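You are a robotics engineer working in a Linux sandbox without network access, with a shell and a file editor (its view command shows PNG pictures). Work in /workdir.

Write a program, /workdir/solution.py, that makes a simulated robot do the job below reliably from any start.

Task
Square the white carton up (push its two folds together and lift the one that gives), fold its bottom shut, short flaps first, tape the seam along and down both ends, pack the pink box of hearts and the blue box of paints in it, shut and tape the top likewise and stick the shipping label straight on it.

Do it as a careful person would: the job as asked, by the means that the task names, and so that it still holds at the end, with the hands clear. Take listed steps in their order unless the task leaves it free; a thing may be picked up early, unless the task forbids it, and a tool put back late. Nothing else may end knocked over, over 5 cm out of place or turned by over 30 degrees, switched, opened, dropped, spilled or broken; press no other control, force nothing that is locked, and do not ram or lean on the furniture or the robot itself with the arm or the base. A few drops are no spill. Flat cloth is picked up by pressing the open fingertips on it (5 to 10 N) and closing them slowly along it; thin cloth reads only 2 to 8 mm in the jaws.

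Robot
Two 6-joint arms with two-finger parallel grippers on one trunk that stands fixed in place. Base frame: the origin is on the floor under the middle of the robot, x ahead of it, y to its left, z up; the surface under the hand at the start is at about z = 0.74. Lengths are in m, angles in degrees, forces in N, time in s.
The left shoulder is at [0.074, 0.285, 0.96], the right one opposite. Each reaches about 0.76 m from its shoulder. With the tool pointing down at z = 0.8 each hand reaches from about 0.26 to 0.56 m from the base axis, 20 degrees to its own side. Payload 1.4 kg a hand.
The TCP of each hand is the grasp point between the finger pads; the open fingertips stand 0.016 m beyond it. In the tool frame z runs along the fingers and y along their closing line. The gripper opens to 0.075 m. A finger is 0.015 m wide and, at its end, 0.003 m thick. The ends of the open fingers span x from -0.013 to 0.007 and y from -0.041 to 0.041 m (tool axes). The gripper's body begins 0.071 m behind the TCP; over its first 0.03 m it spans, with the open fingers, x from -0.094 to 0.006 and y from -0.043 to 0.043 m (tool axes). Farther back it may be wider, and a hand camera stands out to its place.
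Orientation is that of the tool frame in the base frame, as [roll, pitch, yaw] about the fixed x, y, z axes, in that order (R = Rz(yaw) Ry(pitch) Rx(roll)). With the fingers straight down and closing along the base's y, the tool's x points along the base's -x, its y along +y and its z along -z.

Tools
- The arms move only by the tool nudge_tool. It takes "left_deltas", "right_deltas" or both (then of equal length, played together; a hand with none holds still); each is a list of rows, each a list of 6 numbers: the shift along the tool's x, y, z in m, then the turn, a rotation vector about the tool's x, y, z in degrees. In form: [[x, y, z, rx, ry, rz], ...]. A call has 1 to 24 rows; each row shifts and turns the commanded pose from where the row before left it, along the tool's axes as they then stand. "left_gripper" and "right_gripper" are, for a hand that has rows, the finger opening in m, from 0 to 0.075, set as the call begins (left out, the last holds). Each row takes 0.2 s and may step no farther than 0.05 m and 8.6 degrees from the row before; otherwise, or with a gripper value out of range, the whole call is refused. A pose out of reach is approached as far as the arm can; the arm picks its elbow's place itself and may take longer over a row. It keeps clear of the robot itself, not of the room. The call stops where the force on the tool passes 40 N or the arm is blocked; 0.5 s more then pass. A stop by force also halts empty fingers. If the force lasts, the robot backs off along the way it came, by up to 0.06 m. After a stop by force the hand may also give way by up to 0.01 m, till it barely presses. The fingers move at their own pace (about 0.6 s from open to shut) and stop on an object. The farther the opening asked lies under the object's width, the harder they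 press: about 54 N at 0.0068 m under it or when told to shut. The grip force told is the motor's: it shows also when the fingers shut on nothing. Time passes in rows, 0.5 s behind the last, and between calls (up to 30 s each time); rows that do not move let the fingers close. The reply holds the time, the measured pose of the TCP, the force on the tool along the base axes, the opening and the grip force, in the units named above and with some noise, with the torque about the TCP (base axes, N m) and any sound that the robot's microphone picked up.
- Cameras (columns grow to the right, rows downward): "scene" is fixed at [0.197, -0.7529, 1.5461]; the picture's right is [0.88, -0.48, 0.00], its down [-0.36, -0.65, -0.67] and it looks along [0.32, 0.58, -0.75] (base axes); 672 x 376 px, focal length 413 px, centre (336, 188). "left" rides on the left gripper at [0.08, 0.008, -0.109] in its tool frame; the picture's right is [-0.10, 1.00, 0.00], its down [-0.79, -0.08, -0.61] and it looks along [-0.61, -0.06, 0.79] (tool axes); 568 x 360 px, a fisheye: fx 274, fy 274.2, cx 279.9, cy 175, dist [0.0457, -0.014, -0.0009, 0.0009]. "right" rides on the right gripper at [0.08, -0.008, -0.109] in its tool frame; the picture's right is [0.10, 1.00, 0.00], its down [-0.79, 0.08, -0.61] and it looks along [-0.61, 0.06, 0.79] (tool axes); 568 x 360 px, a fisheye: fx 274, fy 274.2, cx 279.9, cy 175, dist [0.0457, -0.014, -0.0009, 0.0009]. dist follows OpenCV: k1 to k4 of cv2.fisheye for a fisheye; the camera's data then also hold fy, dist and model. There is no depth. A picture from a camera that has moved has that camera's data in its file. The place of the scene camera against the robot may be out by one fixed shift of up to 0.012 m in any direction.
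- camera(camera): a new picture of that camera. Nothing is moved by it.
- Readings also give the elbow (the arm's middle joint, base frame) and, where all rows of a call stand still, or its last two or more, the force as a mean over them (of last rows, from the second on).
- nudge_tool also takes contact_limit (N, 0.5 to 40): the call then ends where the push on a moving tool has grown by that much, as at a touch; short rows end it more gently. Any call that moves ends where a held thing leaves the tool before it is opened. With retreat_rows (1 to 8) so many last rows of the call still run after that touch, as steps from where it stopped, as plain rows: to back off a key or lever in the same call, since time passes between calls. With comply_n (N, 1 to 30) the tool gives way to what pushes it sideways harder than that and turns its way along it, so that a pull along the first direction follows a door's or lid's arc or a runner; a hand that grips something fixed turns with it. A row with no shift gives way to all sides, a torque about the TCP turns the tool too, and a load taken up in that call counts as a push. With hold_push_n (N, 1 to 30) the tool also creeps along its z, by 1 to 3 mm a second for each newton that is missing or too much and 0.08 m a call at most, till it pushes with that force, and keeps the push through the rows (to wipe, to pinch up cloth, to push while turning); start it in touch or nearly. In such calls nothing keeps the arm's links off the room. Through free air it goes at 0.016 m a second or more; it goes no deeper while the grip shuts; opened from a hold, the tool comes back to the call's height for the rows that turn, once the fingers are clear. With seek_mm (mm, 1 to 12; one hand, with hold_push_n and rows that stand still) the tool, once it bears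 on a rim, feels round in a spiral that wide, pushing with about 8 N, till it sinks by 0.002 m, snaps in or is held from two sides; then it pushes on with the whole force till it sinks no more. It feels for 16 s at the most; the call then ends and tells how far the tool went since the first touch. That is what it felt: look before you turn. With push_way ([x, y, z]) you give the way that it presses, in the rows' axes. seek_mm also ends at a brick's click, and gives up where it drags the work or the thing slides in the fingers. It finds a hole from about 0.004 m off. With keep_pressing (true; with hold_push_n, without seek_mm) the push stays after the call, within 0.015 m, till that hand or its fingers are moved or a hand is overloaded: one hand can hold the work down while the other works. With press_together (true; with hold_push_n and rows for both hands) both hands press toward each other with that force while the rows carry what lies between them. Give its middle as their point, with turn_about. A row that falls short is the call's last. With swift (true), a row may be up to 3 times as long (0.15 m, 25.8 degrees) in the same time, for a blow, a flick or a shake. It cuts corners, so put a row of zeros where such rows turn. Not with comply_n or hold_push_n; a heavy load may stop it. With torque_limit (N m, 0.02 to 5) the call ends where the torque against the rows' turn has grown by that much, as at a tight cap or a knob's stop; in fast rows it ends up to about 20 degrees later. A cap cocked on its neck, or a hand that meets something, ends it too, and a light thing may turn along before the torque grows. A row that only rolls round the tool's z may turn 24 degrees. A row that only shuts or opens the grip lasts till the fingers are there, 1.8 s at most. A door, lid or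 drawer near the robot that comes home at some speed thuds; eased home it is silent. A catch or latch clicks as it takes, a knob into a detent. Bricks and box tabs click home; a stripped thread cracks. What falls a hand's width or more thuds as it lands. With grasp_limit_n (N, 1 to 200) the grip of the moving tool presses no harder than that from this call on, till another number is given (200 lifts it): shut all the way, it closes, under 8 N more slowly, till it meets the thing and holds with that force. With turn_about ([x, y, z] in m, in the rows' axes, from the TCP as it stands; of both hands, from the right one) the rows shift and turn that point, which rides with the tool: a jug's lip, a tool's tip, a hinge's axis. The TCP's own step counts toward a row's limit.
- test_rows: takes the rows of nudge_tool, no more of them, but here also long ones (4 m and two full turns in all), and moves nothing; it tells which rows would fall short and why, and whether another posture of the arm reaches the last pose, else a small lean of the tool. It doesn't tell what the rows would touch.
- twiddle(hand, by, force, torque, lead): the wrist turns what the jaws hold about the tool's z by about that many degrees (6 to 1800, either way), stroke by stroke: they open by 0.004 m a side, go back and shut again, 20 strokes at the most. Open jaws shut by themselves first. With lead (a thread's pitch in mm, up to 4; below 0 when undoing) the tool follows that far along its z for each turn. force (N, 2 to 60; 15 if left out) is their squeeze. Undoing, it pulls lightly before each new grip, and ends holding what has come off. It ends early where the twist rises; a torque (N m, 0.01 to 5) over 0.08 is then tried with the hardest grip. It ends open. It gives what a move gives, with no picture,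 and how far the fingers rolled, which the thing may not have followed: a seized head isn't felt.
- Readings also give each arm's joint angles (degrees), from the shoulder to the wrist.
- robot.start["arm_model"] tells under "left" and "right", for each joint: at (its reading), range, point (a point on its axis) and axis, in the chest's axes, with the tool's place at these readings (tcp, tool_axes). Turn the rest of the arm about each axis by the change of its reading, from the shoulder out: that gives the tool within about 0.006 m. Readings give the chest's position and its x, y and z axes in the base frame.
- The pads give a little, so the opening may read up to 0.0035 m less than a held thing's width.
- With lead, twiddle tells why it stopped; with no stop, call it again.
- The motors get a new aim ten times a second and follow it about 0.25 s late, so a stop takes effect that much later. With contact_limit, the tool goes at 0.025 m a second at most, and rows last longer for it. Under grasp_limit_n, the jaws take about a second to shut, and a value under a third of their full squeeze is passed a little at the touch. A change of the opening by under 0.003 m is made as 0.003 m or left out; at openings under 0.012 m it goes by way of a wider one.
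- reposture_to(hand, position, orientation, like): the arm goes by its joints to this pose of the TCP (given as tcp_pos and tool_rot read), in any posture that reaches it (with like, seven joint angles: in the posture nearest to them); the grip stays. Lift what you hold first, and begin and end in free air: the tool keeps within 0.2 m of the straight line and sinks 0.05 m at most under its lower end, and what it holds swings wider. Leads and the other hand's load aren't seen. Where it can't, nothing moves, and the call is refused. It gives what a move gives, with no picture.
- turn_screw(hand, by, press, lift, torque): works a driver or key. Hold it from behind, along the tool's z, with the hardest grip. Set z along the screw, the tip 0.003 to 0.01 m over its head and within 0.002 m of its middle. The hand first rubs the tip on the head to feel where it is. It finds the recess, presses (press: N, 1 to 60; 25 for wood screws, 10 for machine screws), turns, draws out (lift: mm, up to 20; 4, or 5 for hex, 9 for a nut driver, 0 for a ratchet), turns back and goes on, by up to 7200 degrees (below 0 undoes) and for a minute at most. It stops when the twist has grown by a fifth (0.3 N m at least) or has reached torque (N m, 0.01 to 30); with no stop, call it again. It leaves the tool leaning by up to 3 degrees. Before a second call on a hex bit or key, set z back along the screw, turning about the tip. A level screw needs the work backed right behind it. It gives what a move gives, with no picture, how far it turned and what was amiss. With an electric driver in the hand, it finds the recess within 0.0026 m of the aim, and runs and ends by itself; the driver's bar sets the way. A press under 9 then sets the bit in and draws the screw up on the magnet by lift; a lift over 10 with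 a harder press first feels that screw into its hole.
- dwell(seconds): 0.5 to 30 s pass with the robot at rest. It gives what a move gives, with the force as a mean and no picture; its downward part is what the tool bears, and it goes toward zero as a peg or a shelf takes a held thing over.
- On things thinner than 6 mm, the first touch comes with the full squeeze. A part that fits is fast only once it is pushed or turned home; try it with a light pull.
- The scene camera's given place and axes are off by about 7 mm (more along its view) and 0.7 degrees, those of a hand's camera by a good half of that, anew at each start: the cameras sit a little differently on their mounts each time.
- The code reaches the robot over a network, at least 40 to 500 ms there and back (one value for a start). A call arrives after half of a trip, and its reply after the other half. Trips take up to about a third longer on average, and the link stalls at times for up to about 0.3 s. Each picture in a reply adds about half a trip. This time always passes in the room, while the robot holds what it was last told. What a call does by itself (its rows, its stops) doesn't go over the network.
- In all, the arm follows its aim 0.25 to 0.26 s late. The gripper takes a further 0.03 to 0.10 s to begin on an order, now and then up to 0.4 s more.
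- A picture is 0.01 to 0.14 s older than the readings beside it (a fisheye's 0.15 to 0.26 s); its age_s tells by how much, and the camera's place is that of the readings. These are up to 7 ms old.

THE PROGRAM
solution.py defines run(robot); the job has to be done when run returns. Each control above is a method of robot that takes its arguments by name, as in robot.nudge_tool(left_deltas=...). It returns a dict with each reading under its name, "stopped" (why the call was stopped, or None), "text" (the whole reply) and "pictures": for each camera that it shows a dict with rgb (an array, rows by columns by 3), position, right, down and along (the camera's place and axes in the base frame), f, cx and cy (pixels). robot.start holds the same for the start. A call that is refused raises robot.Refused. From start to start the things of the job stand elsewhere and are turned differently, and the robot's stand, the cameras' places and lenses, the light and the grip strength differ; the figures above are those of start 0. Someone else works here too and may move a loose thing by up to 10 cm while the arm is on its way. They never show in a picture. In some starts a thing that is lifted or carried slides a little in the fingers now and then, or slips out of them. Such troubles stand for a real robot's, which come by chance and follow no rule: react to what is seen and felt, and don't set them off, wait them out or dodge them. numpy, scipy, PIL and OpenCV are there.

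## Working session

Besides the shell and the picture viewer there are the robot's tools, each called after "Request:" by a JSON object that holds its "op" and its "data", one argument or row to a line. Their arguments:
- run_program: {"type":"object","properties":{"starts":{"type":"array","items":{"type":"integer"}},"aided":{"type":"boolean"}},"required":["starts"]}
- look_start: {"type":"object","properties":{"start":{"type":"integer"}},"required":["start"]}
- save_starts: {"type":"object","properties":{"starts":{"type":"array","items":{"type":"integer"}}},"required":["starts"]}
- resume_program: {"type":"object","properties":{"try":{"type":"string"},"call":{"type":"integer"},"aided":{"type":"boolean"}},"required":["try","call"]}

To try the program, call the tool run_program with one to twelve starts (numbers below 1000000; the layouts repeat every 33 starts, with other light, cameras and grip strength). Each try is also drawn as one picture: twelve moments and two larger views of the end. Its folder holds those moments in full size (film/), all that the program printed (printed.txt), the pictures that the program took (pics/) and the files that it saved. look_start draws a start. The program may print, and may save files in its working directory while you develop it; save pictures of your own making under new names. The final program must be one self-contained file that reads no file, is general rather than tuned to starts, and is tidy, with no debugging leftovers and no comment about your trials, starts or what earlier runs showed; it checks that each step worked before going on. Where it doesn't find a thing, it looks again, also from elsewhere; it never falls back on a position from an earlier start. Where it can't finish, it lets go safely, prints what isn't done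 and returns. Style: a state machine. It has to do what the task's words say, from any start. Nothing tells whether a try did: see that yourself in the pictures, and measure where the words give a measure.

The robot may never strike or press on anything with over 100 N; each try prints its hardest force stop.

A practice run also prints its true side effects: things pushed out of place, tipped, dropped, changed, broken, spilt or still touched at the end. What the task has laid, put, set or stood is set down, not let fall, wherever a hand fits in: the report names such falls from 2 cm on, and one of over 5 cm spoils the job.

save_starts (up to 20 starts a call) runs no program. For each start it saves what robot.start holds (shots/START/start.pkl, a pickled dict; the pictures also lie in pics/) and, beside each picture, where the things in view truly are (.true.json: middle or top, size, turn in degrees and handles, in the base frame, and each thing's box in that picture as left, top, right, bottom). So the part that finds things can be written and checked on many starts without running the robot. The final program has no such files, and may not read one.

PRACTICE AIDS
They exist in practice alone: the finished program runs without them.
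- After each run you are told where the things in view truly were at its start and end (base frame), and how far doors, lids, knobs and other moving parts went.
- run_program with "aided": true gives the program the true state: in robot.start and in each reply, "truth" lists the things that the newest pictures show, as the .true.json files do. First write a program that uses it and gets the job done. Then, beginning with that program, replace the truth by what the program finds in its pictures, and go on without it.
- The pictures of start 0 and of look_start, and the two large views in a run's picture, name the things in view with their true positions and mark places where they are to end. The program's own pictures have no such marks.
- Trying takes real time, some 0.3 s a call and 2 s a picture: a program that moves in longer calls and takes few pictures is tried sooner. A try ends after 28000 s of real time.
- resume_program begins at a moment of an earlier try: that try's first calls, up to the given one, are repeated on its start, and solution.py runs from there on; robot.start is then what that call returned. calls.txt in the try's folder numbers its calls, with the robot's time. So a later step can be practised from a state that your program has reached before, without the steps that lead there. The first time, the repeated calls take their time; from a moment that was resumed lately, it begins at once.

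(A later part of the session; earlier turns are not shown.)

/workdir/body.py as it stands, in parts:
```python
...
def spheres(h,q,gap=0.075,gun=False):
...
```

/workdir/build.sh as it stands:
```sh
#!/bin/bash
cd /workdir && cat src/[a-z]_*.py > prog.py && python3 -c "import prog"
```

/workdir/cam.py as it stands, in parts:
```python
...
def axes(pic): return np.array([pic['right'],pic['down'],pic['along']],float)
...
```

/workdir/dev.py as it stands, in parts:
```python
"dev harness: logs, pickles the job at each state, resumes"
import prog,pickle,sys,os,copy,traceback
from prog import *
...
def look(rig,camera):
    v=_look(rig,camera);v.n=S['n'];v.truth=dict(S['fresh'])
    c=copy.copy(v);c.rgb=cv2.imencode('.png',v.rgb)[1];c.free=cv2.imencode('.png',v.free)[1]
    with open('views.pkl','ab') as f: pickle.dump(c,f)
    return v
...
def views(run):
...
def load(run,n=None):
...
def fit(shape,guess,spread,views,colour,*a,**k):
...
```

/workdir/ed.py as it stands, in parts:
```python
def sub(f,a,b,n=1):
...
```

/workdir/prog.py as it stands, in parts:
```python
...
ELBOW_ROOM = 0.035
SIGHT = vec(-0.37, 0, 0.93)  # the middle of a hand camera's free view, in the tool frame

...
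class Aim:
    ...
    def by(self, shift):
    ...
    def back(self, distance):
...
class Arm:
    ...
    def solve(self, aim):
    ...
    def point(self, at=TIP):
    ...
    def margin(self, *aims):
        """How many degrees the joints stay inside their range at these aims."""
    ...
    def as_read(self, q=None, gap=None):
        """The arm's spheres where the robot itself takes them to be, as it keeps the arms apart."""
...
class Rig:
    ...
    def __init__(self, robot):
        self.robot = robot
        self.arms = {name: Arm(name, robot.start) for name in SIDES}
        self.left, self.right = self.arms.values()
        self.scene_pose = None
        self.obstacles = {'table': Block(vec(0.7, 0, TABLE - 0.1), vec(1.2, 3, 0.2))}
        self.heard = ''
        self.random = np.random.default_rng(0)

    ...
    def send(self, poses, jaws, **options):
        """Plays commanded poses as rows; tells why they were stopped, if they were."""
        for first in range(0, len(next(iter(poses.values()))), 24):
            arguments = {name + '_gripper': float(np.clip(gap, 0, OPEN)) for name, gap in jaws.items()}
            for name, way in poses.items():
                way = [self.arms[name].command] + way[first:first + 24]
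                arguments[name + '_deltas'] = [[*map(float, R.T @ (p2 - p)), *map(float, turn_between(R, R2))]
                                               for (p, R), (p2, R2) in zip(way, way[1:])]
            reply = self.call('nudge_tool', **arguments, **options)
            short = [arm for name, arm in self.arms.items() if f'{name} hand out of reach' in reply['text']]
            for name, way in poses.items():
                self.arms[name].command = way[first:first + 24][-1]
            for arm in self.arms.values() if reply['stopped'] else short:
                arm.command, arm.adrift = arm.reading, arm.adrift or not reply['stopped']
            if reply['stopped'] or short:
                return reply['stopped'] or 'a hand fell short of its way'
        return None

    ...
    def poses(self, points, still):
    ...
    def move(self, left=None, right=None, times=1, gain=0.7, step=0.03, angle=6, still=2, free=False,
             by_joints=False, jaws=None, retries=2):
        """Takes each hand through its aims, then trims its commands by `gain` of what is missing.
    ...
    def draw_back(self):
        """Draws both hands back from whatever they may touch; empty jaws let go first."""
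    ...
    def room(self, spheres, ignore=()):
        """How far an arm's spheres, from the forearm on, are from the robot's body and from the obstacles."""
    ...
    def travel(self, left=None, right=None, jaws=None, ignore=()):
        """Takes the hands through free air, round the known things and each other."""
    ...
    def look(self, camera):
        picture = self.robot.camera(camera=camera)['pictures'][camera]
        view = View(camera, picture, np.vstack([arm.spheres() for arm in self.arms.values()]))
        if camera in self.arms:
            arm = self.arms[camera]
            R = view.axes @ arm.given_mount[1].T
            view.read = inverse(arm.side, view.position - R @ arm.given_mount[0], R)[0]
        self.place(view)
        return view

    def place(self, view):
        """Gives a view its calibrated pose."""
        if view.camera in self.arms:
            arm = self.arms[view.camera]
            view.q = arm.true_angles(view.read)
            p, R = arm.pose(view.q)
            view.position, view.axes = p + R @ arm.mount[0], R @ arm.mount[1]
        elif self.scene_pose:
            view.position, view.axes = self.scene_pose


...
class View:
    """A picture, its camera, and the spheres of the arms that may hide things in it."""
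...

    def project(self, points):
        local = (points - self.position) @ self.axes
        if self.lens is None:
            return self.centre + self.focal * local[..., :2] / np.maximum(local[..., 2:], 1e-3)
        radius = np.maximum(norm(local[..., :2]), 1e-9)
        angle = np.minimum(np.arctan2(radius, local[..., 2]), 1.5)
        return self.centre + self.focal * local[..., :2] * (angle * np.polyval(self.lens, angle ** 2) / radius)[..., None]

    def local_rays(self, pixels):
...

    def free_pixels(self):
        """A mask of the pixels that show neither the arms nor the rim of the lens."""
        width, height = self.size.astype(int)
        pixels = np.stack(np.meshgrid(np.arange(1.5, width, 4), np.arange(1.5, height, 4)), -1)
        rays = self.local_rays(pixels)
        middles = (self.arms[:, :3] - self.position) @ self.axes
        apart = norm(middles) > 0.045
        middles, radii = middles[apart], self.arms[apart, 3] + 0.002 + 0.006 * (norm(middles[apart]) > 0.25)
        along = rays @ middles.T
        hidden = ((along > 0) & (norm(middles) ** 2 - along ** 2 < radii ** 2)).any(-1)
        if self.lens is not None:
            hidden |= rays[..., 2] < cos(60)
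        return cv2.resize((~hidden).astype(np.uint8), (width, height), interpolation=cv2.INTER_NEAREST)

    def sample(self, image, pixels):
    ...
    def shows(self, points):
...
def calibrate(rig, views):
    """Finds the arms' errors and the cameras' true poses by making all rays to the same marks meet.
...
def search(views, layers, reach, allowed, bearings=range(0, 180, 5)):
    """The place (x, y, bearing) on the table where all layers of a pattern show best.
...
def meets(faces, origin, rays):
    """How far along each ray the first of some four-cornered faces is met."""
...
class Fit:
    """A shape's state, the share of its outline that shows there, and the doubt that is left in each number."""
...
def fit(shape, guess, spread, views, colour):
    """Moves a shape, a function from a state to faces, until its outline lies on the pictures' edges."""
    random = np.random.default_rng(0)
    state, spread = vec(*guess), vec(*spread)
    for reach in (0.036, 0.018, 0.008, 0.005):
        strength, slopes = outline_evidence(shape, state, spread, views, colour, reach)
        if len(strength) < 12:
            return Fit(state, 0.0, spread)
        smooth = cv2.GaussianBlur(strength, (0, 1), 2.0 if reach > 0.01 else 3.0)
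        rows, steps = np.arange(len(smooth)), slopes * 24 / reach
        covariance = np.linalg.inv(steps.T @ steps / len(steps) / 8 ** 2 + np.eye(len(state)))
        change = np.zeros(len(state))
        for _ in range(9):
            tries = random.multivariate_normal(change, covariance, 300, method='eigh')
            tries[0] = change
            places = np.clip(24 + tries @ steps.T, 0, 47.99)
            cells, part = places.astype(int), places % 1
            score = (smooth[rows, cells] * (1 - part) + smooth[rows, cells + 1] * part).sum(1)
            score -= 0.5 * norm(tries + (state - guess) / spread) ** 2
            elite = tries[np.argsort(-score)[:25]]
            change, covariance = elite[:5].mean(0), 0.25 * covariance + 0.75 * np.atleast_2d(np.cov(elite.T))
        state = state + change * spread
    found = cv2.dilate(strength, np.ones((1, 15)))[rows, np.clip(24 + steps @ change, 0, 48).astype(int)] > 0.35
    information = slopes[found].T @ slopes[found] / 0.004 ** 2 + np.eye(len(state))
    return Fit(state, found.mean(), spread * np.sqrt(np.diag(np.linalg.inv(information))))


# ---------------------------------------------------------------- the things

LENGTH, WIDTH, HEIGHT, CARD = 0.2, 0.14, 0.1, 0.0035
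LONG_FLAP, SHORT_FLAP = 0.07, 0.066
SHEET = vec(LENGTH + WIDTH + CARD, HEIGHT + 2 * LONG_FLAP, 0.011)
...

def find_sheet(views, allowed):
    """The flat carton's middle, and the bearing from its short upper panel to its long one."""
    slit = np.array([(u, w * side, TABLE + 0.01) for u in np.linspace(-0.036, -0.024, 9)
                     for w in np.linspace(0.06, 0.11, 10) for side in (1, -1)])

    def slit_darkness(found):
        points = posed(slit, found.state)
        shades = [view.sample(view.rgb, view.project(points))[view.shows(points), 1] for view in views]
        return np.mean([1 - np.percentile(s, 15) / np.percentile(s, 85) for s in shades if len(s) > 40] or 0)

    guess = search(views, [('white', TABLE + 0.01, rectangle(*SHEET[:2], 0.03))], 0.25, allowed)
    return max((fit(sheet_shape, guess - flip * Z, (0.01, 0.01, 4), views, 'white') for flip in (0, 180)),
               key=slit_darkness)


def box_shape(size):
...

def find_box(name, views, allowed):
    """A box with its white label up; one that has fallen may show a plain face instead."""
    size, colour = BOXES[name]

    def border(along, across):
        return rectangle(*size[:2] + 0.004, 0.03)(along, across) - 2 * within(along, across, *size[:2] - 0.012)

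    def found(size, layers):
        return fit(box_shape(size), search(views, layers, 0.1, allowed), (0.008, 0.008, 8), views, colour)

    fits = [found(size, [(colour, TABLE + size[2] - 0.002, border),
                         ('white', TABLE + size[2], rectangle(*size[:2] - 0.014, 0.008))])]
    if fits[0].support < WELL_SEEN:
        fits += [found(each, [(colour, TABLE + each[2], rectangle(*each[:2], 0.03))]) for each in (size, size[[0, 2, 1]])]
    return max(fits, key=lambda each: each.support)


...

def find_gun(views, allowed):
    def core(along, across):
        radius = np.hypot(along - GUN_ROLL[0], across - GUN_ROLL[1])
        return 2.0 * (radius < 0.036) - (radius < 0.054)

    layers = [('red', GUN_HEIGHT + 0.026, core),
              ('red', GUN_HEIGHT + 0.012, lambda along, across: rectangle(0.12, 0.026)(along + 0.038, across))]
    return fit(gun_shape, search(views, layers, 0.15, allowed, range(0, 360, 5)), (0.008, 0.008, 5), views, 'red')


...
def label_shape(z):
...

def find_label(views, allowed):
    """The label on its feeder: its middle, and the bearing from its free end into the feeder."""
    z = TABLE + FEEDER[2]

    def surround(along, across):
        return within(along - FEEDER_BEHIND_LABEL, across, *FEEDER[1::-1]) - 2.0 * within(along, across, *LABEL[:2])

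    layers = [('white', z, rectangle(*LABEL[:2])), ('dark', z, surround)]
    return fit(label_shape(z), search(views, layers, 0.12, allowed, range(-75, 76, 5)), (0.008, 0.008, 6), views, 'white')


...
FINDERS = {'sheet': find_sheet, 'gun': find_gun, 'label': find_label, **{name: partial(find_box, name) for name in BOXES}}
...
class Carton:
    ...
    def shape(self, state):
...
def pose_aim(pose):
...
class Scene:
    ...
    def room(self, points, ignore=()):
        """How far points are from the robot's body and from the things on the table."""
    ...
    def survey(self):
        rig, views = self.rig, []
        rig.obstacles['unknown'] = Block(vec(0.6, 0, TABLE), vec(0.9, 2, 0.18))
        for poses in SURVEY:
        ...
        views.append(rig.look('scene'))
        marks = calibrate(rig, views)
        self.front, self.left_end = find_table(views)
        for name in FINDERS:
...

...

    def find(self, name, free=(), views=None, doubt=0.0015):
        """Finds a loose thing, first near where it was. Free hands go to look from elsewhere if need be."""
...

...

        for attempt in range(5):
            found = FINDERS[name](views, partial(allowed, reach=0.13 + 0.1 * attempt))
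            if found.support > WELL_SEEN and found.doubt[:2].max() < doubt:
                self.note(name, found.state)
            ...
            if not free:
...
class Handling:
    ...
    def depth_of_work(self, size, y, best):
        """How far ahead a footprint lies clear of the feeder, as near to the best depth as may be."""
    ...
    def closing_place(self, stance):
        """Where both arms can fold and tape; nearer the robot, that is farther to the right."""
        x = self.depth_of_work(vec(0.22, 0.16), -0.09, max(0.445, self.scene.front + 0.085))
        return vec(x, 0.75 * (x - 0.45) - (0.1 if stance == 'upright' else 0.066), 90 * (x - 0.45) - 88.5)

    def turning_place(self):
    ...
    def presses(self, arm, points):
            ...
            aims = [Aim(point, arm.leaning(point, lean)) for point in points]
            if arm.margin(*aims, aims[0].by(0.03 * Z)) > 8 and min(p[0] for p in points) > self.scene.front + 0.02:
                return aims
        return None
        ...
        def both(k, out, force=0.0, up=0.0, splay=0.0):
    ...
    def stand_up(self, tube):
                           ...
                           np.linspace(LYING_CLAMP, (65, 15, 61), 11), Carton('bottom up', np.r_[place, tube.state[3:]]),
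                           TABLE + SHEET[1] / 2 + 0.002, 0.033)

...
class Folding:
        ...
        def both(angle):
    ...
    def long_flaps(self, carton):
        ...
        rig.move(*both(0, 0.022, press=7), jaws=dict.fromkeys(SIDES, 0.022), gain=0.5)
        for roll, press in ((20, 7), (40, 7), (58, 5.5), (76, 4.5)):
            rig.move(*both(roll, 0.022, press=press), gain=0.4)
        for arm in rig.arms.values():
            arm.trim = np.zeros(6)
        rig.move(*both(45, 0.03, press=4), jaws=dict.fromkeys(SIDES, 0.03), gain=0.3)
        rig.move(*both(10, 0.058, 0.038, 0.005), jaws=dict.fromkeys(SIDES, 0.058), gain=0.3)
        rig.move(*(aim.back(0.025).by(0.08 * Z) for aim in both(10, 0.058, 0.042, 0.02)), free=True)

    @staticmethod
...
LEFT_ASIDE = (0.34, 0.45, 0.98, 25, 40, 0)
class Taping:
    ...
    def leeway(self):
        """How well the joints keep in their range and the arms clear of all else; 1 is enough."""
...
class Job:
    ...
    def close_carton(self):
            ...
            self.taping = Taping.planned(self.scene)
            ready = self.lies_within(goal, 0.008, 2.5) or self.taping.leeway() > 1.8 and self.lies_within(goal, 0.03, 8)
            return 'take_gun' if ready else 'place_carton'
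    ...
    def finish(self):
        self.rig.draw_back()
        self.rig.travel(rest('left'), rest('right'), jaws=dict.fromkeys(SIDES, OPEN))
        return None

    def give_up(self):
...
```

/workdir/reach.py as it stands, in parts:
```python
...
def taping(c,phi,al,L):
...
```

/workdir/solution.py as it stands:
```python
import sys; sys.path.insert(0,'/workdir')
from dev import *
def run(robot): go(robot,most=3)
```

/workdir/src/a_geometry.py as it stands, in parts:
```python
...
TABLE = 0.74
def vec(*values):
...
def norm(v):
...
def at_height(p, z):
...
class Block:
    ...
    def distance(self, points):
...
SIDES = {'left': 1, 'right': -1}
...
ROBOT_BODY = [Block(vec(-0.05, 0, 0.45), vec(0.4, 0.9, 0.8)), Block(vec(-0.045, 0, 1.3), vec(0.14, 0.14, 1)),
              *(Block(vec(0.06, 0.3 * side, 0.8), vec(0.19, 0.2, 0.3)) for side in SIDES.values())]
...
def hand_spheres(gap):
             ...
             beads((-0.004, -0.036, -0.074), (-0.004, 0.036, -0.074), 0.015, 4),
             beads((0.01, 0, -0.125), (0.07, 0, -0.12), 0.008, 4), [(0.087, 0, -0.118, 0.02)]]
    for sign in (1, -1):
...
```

```bash
cd /workdir
python3 - <<'E'
from ed import *
sub('b','''            short = [arm for name, arm in self.arms.items() if f'{name} hand out of reach' in reply['text']]
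            for name, way in poses.items():
                self.arms[name].command = way[first:first + 24][-1]
            for arm in self.arms.values() if reply['stopped'] else short:
                arm.command, arm.adrift = arm.reading, arm.adrift or not reply['stopped']
            if reply['stopped'] or short:
                return reply['stopped'] or 'a hand fell short of its way'
''','''            for name, way in poses.items():
                self.arms[name].command = way[first:first + 24][-1]
            if reply['stopped'] or 'hand out of reach' in reply['text']:
                for arm in map(self.arms.get, SIDES if reply['stopped'] else poses):
                    arm.command, arm.adrift = arm.reading, not reply['stopped']
                return reply['stopped'] or 'a hand fell short of its way'
''')
# white balance
sub('b','''        self.scene_pose = None
''','''        self.scene_pose, self.gains = None, {}
''')
sub('b','''        view = View(camera, picture, np.vstack([arm.spheres() for arm in self.arms.values()]))
''','''        view = View(camera, picture, np.vstack([arm.spheres() for arm in self.arms.values()]))
        view.balance(self.gains.get(camera, 1))
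''')
sub('b','''    def place(self, view):
''','''    def balance(self, views):
        """Learns each camera's colour cast from the palest parts of its pictures, and takes it out."""
        for camera in {view.camera for view in views}:
            own = [view for view in views if view.camera == camera]
            gains = PAPER / np.median([view.palest() for view in own], 0)
            self.gains[camera] = self.gains.get(camera, 1) * gains
            for view in own:
                view.balance(gains)

    def place(self, view):
''')
sub('b','''SIGHT = vec(''','''PAPER = vec(0.96, 1, 1)  # the colour of the palest things in a balanced picture
SIGHT = vec(''')
sub('c','''    def project(self, points):
''','''    def palest(self):
        colours = np.float32(cv2.GaussianBlur(self.rgb, (0, 0), 1.5)[self.free > 0][::7]) + 6
        colours = colours[colours.max(1) < 256]
        colours = colours[colours.min(1) >= np.percentile(colours.min(1), 93)]
        return np.median(colours / colours[:, 1:2], 0)

    def balance(self, gains):
        self.rgb = np.clip(self.rgb * gains, 0, 255).astype(np.uint8)

    def project(self, points):
''')
sub('c','''    def free_pixels(self):
        """A mask of the pixels that show neither the arms nor the rim of the lens."""
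        width, height = self.size.astype(int)
        pixels = np.stack(np.meshgrid(np.arange(1.5, width, 4), np.arange(1.5, height, 4)), -1)
        rays = self.local_rays(pixels)
''','''    def coarse_rays(self):
        return self.local_rays(np.stack(np.meshgrid(*(np.arange(1.5, side, 4) for side in self.size)), -1))

    def mask(self, coarse):
        return cv2.resize(coarse.astype(np.uint8), self.rgb.shape[1::-1], interpolation=cv2.INTER_NEAREST)

    def behind(self, faces, point):
        """This view without the pixels in which faces stand nearer than a point."""
        rays, view = self.coarse_rays() @ self.axes.T, copy(self)
        depths = meets(faces, self.position, rays.reshape(-1, 3)).reshape(rays.shape[:2])
        view.free = self.free & self.mask(depths > norm(point - self.position))
        return view

    def free_pixels(self):
        """A mask of the pixels that show neither the arms nor the rim of the lens."""
        rays = self.coarse_rays()
''')
sub('c','''        return cv2.resize((~hidden).astype(np.uint8), (width, height), interpolation=cv2.INTER_NEAREST)
''','''        return self.mask(~hidden)
''')
sub('g','''        marks = calibrate(rig, views)
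''','''        rig.balance(views)
        marks = calibrate(rig, views)
''')
sub('g','''            found = FINDERS[name](views, partial(allowed, reach=0.13 + 0.1 * attempt))
''','''            found = FINDERS[name](self.past_carton(views, last), partial(allowed, reach=0.13 + 0.1 * attempt), last)
''')
sub('g','''    def find(self, name,''','''    def past_carton(self, views, place):
        """The views without what the carton hides of the table round a place."""
        if self.carton is None or place is None:
            return views
        return [view.behind(self.carton.shape(self.carton.state), at_height(place, TABLE)) for view in views]

    def find(self, name,''')
sub('d','''    return Fit(state, found.mean(), spread * np.sqrt(np.diag(np.linalg.inv(information))))
''','''    return Fit(state, found.mean(), spread * np.sqrt(np.diag(np.linalg.inv(information))))


def best_fit(shape, guesses, *arguments):
    return max((fit(shape, guess, *arguments) for guess in guesses if guess is not None), key=lambda each: each.support)
''')
sub('e','def find_sheet(views, allowed):','def find_sheet(views, allowed, last):')
sub('e','''    return max((fit(sheet_shape, guess - flip * Z, (0.01, 0.01, 4), views, 'white') for flip in (0, 180)),
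               key=slit_darkness)
''','''    fits = [best_fit(sheet_shape, [guess, last], (0.01, 0.01, 4), views, 'white')]
    fits.append(fit(sheet_shape, fits[0].state - np.sign(fits[0].state[2] + 90) * 180 * Z, (0.01, 0.01, 4), views, 'white'))
    return max(fits, key=slit_darkness)
''')
sub('e','def find_box(name, views, allowed):','def find_box(name, views, allowed, last):')
sub('e','''        return fit(box_shape(size), search(views, layers, 0.1, allowed), (0.008, 0.008, 8), views, colour)
''','''        return best_fit(box_shape(size), [search(views, layers, 0.1, allowed), last], (0.008, 0.008, 8), views, colour)
''')
sub('e','def find_gun(views, allowed):','def find_gun(views, allowed, last):')
sub('e','''    return fit(gun_shape, search(views, layers, 0.15, allowed, range(0, 360, 5)), (0.008, 0.008, 5), views, 'red')
''','''    guess = search(views, layers, 0.15, allowed, range(0, 360, 5))
    return best_fit(gun_shape, [guess, last], (0.008, 0.008, 5), views, 'red')
''')
sub('e','def find_label(views, allowed):','def find_label(views, allowed, last):')
sub('e','''    return fit(label_shape(z), search(views, layers, 0.12, allowed, range(-75, 76, 5)), (0.008, 0.008, 6), views, 'white')
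''','''    guess = search(views, layers, 0.12, allowed, range(-75, 76, 5))
    return best_fit(label_shape(z), [guess, last], (0.008, 0.008, 6), views, 'white')
''')
sub('i','''        x = self.depth_of_work(vec(0.22, 0.16), -0.09, max(0.445, self.scene.front + 0.085))
        return vec(x, 0.75 * (x - 0.45) - (0.1 if stance == 'upright' else 0.066), 90 * (x - 0.45) - 88.5)
''','''        x = self.depth_of_work(vec(0.22, 0.16), -0.08, max(0.445, self.scene.front + 0.085))
        return vec(x, 0.35 * (x - 0.45) - (0.078 if stance == 'upright' else 0.06), 90 * (x - 0.45) - 86.5)
''')
sub('i','''            if arm.margin(*aims, aims[0].by(0.03 * Z)) > 8 and min(p[0] for p in points) > self.scene.front + 0.02:
''','''            room = self.rig.room(arm.spheres(np.array([arm.solve(aim)[0] for aim in aims]), 0), self.rig.obstacles).min()
            if arm.margin(*aims, aims[0].by(0.03 * Z)) > 8 and room > 0.01 and \\
                    min(point[0] for point in points) > self.scene.front + 0.02:
''')
sub('z','self.taping.leeway() > 1.8','self.taping.leeway() > 1.4')
E
head -22 src/a_geometry.py; cat > t33.py <<'E'
from dev import *
j,s,T=load('092_start39',73);L=j.left
print(j.rig.room(L.spheres(gap=0),j.rig.obstacles),j.rig.room(L.as_read(gap=0),j.rig.obstacles),L.p,L.R[:,0],L.R[:,2]);b=L.as_read(gap=0)
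for k,bl in enumerate(ROBOT_BODY): d=bl.distance(b[:,:3])-b[:,3];print(k,d[6:].min().round(3),b[d[6:].argmin()+6])
print(j.scene.front)
E
./build.sh; python3 t33.py; cat body.py | head -20
```

```text
"""Square up, fold, tape, pack and label a carton with a two-armed robot.

The program is a state machine (class Job). Lengths are in m, angles in degrees, forces in N,
all in the robot's base frame unless a name says otherwise.
"""
from collections import Counter
from contextlib import suppress
from dataclasses import dataclass, field, replace
from functools import partial
from itertools import combinations, product

import cv2
import numpy as np
from scipy.optimize import lsq_linear
from scipy.spatial.transform import Rotation


class Setback(Exception):
    """A step did not give the result that it should."""


TROUBLES = Setback, ValueError, IndexError, cv2.error  # the last three come of pictures that show too little
0.02708923990820186 0.023998695116203294 [0.302 0.002 0.768] [-0.982 -0.026 -0.185] [ 0.186 -0.235 -0.954]
0 0.024 [0.191 0.018 0.865 0.02 ]
1 0.121 [0.157 0.167 1.182 0.043]
2 0.162 [0.289 0.061 1.049 0.055]
3 0.201 [0.191 0.018 0.865 0.02 ]
0.2520000000000001
from ctl import *
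def chain(a,b,r,n): return [(*(np.asarray(a)+(np.asarray(b)-np.asarray(a))*t),r) for t in np.linspace(0,1,n)]
def hand_spheres(gap):
    S=[]
    for s in (1,-1):
        S+=chain((0,s*(gap/2+0.002),0.011),(0,s*(gap/2+0.008),-0.055),0.008,7)+chain((-0.012,s*(gap/2+0.003),-0.002),(-0.065,s*(gap/2+0.008),-0.06),0.008,7)
        for x in (-0.012,-0.044,-0.076): S+=[(x,s*0.026,-0.086,0.021)]
    S+=chain((-0.044,0,-0.11),(-0.044,0,-0.17),0.036,3)+chain((0.01,0,-0.125),(0.07,0,-0.12),0.008,5)+[(0.087,0,-0.118,0.02)]
    return np.array(S)
GUN=np.array(chain((-0.28,0.029,0),(-0.18,0.029,0),0.02,5)+[(-0.107+0.026*np.cos(a),0.06+0.026*np.sin(a),0,0.034) for a in np.arange(6)*1.047]+chain((0,0,-0.014),(0,0,0.014),0.015,3)+[(-0.04,0.012,0,0.028)])
def spheres(h,q,gap=0.075,gun=False):
    p,R,Pn,A=fk(h,q,True);H=hand_spheres(gap);H[:,:3]=H[:,:3]@R.T+p
    up=A[4]*SIDE[h]
    L=chain(Pn[1],Pn[2],0.04,7)+chain(Pn[2],Pn[3],0.038,7)+chain(Pn[3]+up*0.03,Pn[4]+up*0.065,0.036,3)+[(*Pn[4],0.036)]
    S=[np.array(L),H]
    if gun:
        G=GUN.copy();G[:,:3]=(G[:,:3]@grasp_rev(np.eye(3))+RLR)@R.T+p;S.append(G)
    return np.vstack(S)
def gap_between(a,b):
    d=np.linalg.norm(a[:,None,:3]-b[None,:,:3],axis=2)-a[:,None,3]-b[None,:,3];i=np.unravel_index(d.argmin(),d.shape)
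```

```bash
cd /workdir && sed -i 's/^from contextlib import suppress/from contextlib import suppress\nfrom copy import copy/' src/a_geometry.py && sed -i 's/^import prog,pickle,sys,os,copy,traceback/import prog,pickle,sys,os,traceback/; s/c=copy.copy(v)/c=copy(v)/' dev.py && ./build.sh; grep -n "robot's body" runs/089_start6/log.txt | cut -c1-30; cat > t33.py <<'E'
from dev import *
V=views('092_start39');out=[]
j,s,T=load('092_start39',73)
for v in V[:40]: 
    if v.n<30: j.rig.place(v)
pts=np.array([(0.15,y,0.85) for y in np.linspace(-.4,.4,9)])
C=[v for v in V[:40] if v.camera=='scene'][:1]+sorted([v for v in V[:60] if v.camera!='scene'],key=lambda v:-v.shows(pts).sum())[:3]
for v in C:
    im=cv2.resize(np.uint8(255*(v.rgb[...,::-1]/255)**0.55),(852,540));k=vec(852,540)/v.size
    for (x,z),c in(((0.15,0.85),(0,255,0)),((0.15,0.89),(0,0,255))):
        p=v.project(np.array([(x,y,z) for y in np.linspace(-.45,.45,40)]))*k
        for a in p: cv2.circle(im,tuple(int(t) for t in a),2,c,-1)
    out.append(im)
cv2.imwrite('v/a.png',np.vstack([np.hstack(out[:2]),np.hstack(out[2:])]))
E
python3 t33.py
```

```text
88:#72 126s place_sheet/slide_
```

View /workdir/v/a.png

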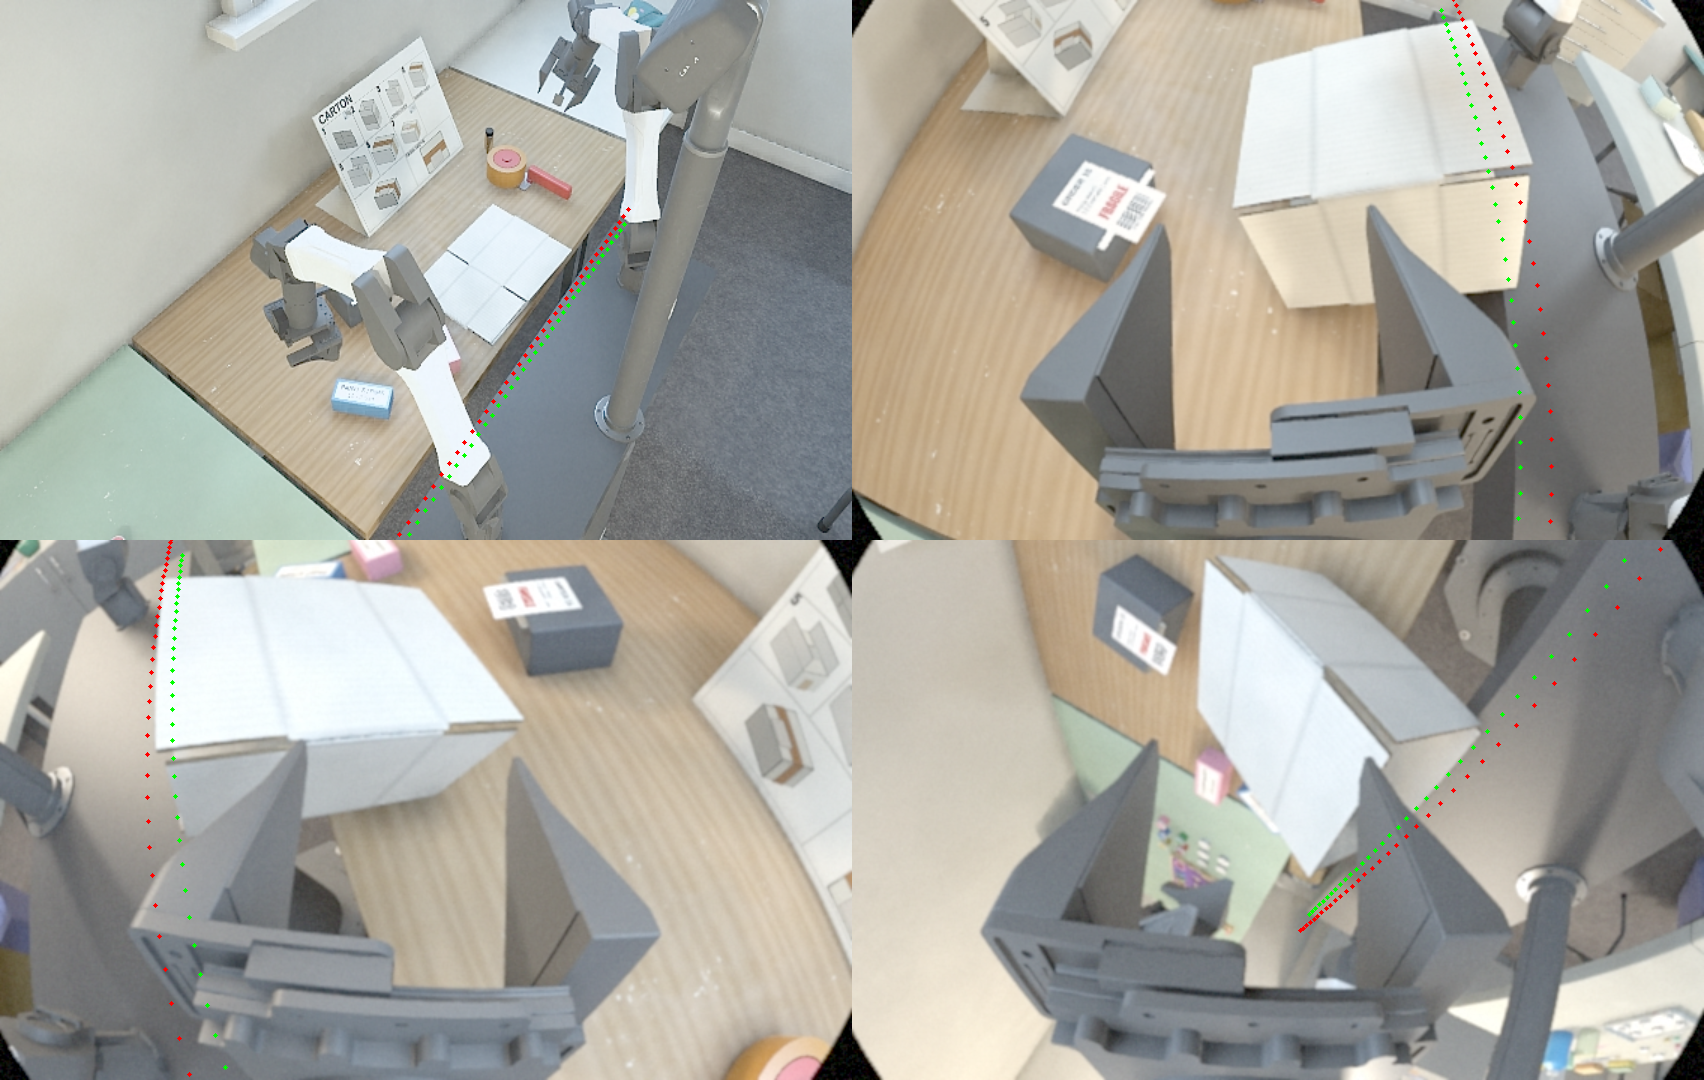

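```bash
cd /workdir && python3 - <<'E'
from ed import *
sub('a','(0.087, 0, -0.118, 0.02)','(0.087, 0, -0.118, 0.024)')
sub('i','room > 0.01 and','room > 0.027 and')
sub('i','TABLE + SHEET[1] / 2 + 0.002, 0.033)','TABLE + SHEET[1] / 2 + 0.002, 0.042)')
sub('j','''        for roll, press in ((20, 7), (40, 7), (58, 5.5), (76, 4.5)):
            rig.move(*both(roll, 0.022, press=press), gain=0.4)
''','''        for roll, gap, press in ((20, 0.022, 8), (40, 0.022, 8), (58, 0.022, 8), (76, 0.022, 8), (76, 0.013, 8)):
            rig.move(*both(roll, gap, press=press), gain=0.4, jaws=dict.fromkeys(SIDES, gap))
''')
sub('j','''        rig.move(*both(10, 0.058, 0.038, 0.005), jaws=dict.fromkeys(SIDES, 0.058), gain=0.3)
        rig.move(*(aim.back(0.025).by(0.08 * Z) for aim in both(10, 0.058, 0.042, 0.02)), free=True)
''','''        rig.move(*both(25, 0.072, 0.05, 0.005), jaws=dict.fromkeys(SIDES, 0.072), gain=0.3)
        rig.move(*(aim.back(0.025).by(0.08 * Z) for aim in both(20, 0.072, 0.055, 0.02)), free=True)
''')
sub('z','''        self.rig.draw_back()
        for carrier in''','''        self.rig.draw_back()
        if self.right.load:
            self.rig.travel(left=pose_aim(LEFT_ASIDE))
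        for carrier in''')
E
cat >> dev.py <<'E'
def upgrade(job):
    job.rig.__dict__.setdefault('gains',{})
_load=load
def load(*a):
    r=_load(*a);upgrade(r[0]);return r
E
./build.sh; ./rs 092_start47 180 "stop='take_gun',most=0"; cat lg
```

```text
#!/bin/bash
# log of the last run (or run $3), from call $1 to call $2
d=${3:-$(ls runs | tail -1)}; awk -v a=${1:-0} -v b=${2:-99999} '/^Traceback/{exit} {if($1 ~ /^#/) n=substr($1,2)+0; if($1=="==") n=substr($2,2)+0; if(n>=a && n<=b && $2!="pic") print}' runs/$d/log.txt | sed 's/^\(#[0-9]*\) [0-9]*s [a-z_<>]*\//\1 /; s/, /,/g' | cut -c1-${W:-175}
```

Request:
{"op": "resume_program", "data": {
  "try": "092_start47",
  "call": 180,
  "aided": true
}}

```text
start 47: the program ran to its end; ended at 397 s after 43 calls; force stops 0; side effects: ro carton front bottom is still touched; ro carton back bottom is still touched; picture: runs/093_start47/film.png
truly, at the start (base frame, m): white carton middle [0.435, -0.037, 0.742], turned -33.0 degrees; pink box of hearts middle [0.532, 0.217, 0.76], turned -95.0 degrees; white carton inside top [0.41, -0.074, 0.813], turned -33.0 degrees; blue box of paints middle [0.376, 0.25, 0.757], turned -27.0 degrees; shipping label middle [0.684, 0.168, 0.815], turned -67.0 degrees; white carton left bottom flap middle [0.365, -0.09, 0.748], turned to 0.0 degrees (shut 90.0, open 0.0); white carton left top flap middle [0.454, 0.049, 0.748], turned to 0.0 degrees (shut 90.0, open 0.0); white carton left wall middle [0.409, -0.02, 0.748], turned to 2.0 degrees (shut 90.0, open 0.0); white carton front bottom flap middle [0.388, -0.109, 0.742], turned to 0.0 degrees (shut 90.0, open 0.0); white carton front top flap middle [0.481, 0.036, 0.742], turned to 0.0 degrees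 (shut 90.0, open 0.0); white carton back bottom flap middle [0.505, -0.185, 0.751], turned to 0.0 degrees (shut 90.0, open 0.0); white carton back wall middle [0.552, -0.112, 0.751], turned to 178.0 degrees (shut 90.0, open 0.0); white carton right bottom flap middle [0.533, -0.198, 0.744], turned to -0.0 degrees (shut 90.0, open 0.0); white carton back top flap middle [0.599, -0.04, 0.751], turned to 0.0 degrees (shut 90.0, open 0.0); label feeder middle [0.715, 0.181, 0.777], turned -67.0 degrees
truly, at the end (base frame, m): white carton middle [0.388, -0.06, 0.861], turned -88.0 degrees; pink box of hearts middle [0.454, 0.352, 0.76], turned -144.0 degrees; white carton inside top [0.46, -0.058, 0.906], turned -88.0 degrees; blue box of paints middle [0.354, 0.336, 0.757], turned -162.0 degrees; shipping label middle [0.684, 0.168, 0.815], turned -67.0 degrees; white carton front bottom flap middle [0.418, -0.059, 0.931], turned to 57.2 degrees (shut 90.0, open 0.0); white carton right bottom flap middle [0.463, -0.126, 0.908], turned to 89.3 degrees (shut 90.0, open 0.0); white carton back bottom flap middle [0.497, -0.062, 0.918], turned to 80.1 degrees (shut 90.0, open 0.0); white carton left bottom flap middle [0.457, 0.006, 0.909], turned to 88.7 degrees (shut 90.0, open 0.0); white carton right wall middle [0.463, -0.162, 0.861], turned to 88.0 degrees (shut 90.0, open 0.0); white carton back wall middle [0.532, -0.061, 0.861], turned to 92.0 degrees (shut 90.0, open 0.0); white carton left wall middle [0.457, 0.041, 0.861], turned to 88.0 degrees (shut 90.0, open 0.0); white carton right top flap middle [0.462, -0.162, 0.779], turned to 0.0 degrees (shut 90.0, open 0.0); white carton front top flap middle [0.386, -0.06, 0.775], turned to -2.5 degrees (shut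 90.0, open 0.0); white carton left top flap middle [0.457, 0.042, 0.779], turned to 0.0 degrees (shut 90.0, open 0.0); red tape gun middle [0.563, -0.381, 0.769], turned 20.0 degrees
truly, parts that move: white carton left bottom flap turns from 90 (shut) to 0 (open) degrees: 0 at the start, 0 to 112.4 on the way, 88.7 at the end; white carton left top flap turns from 90 (shut) to 0 (open) degrees: 0 at the start, 0 to 0 on the way, 0 at the end; white carton left wall turns from 90 (shut) to 0 (open) degrees: 2 at the start, 2 to 135 on the way, 88 at the end; white carton front bottom flap turns from 90 (shut) to 0 (open) degrees: 0 at the start, -0.7 to 57.2 on the way, 57.2 at the end; white carton front top flap turns from 90 (shut) to 0 (open) degrees: 0 at the start, -2.5 to 2.5 on the way, -2.5 at the end; white carton back bottom flap turns from 90 (shut) to 0 (open) degrees: 0 at the start, -1.6 to 81.6 on the way, 80.1 at the end; white carton back wall turns from 90 (shut) to 0 (open) degrees: 178 at the start, 45 to 178 on the way, 92 at the end; white carton right bottom flap turns from 90 (shut) to 0 (open) degrees: -0 at the start, -0.1 to 122.3 on the way, 89.3 at the end
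```

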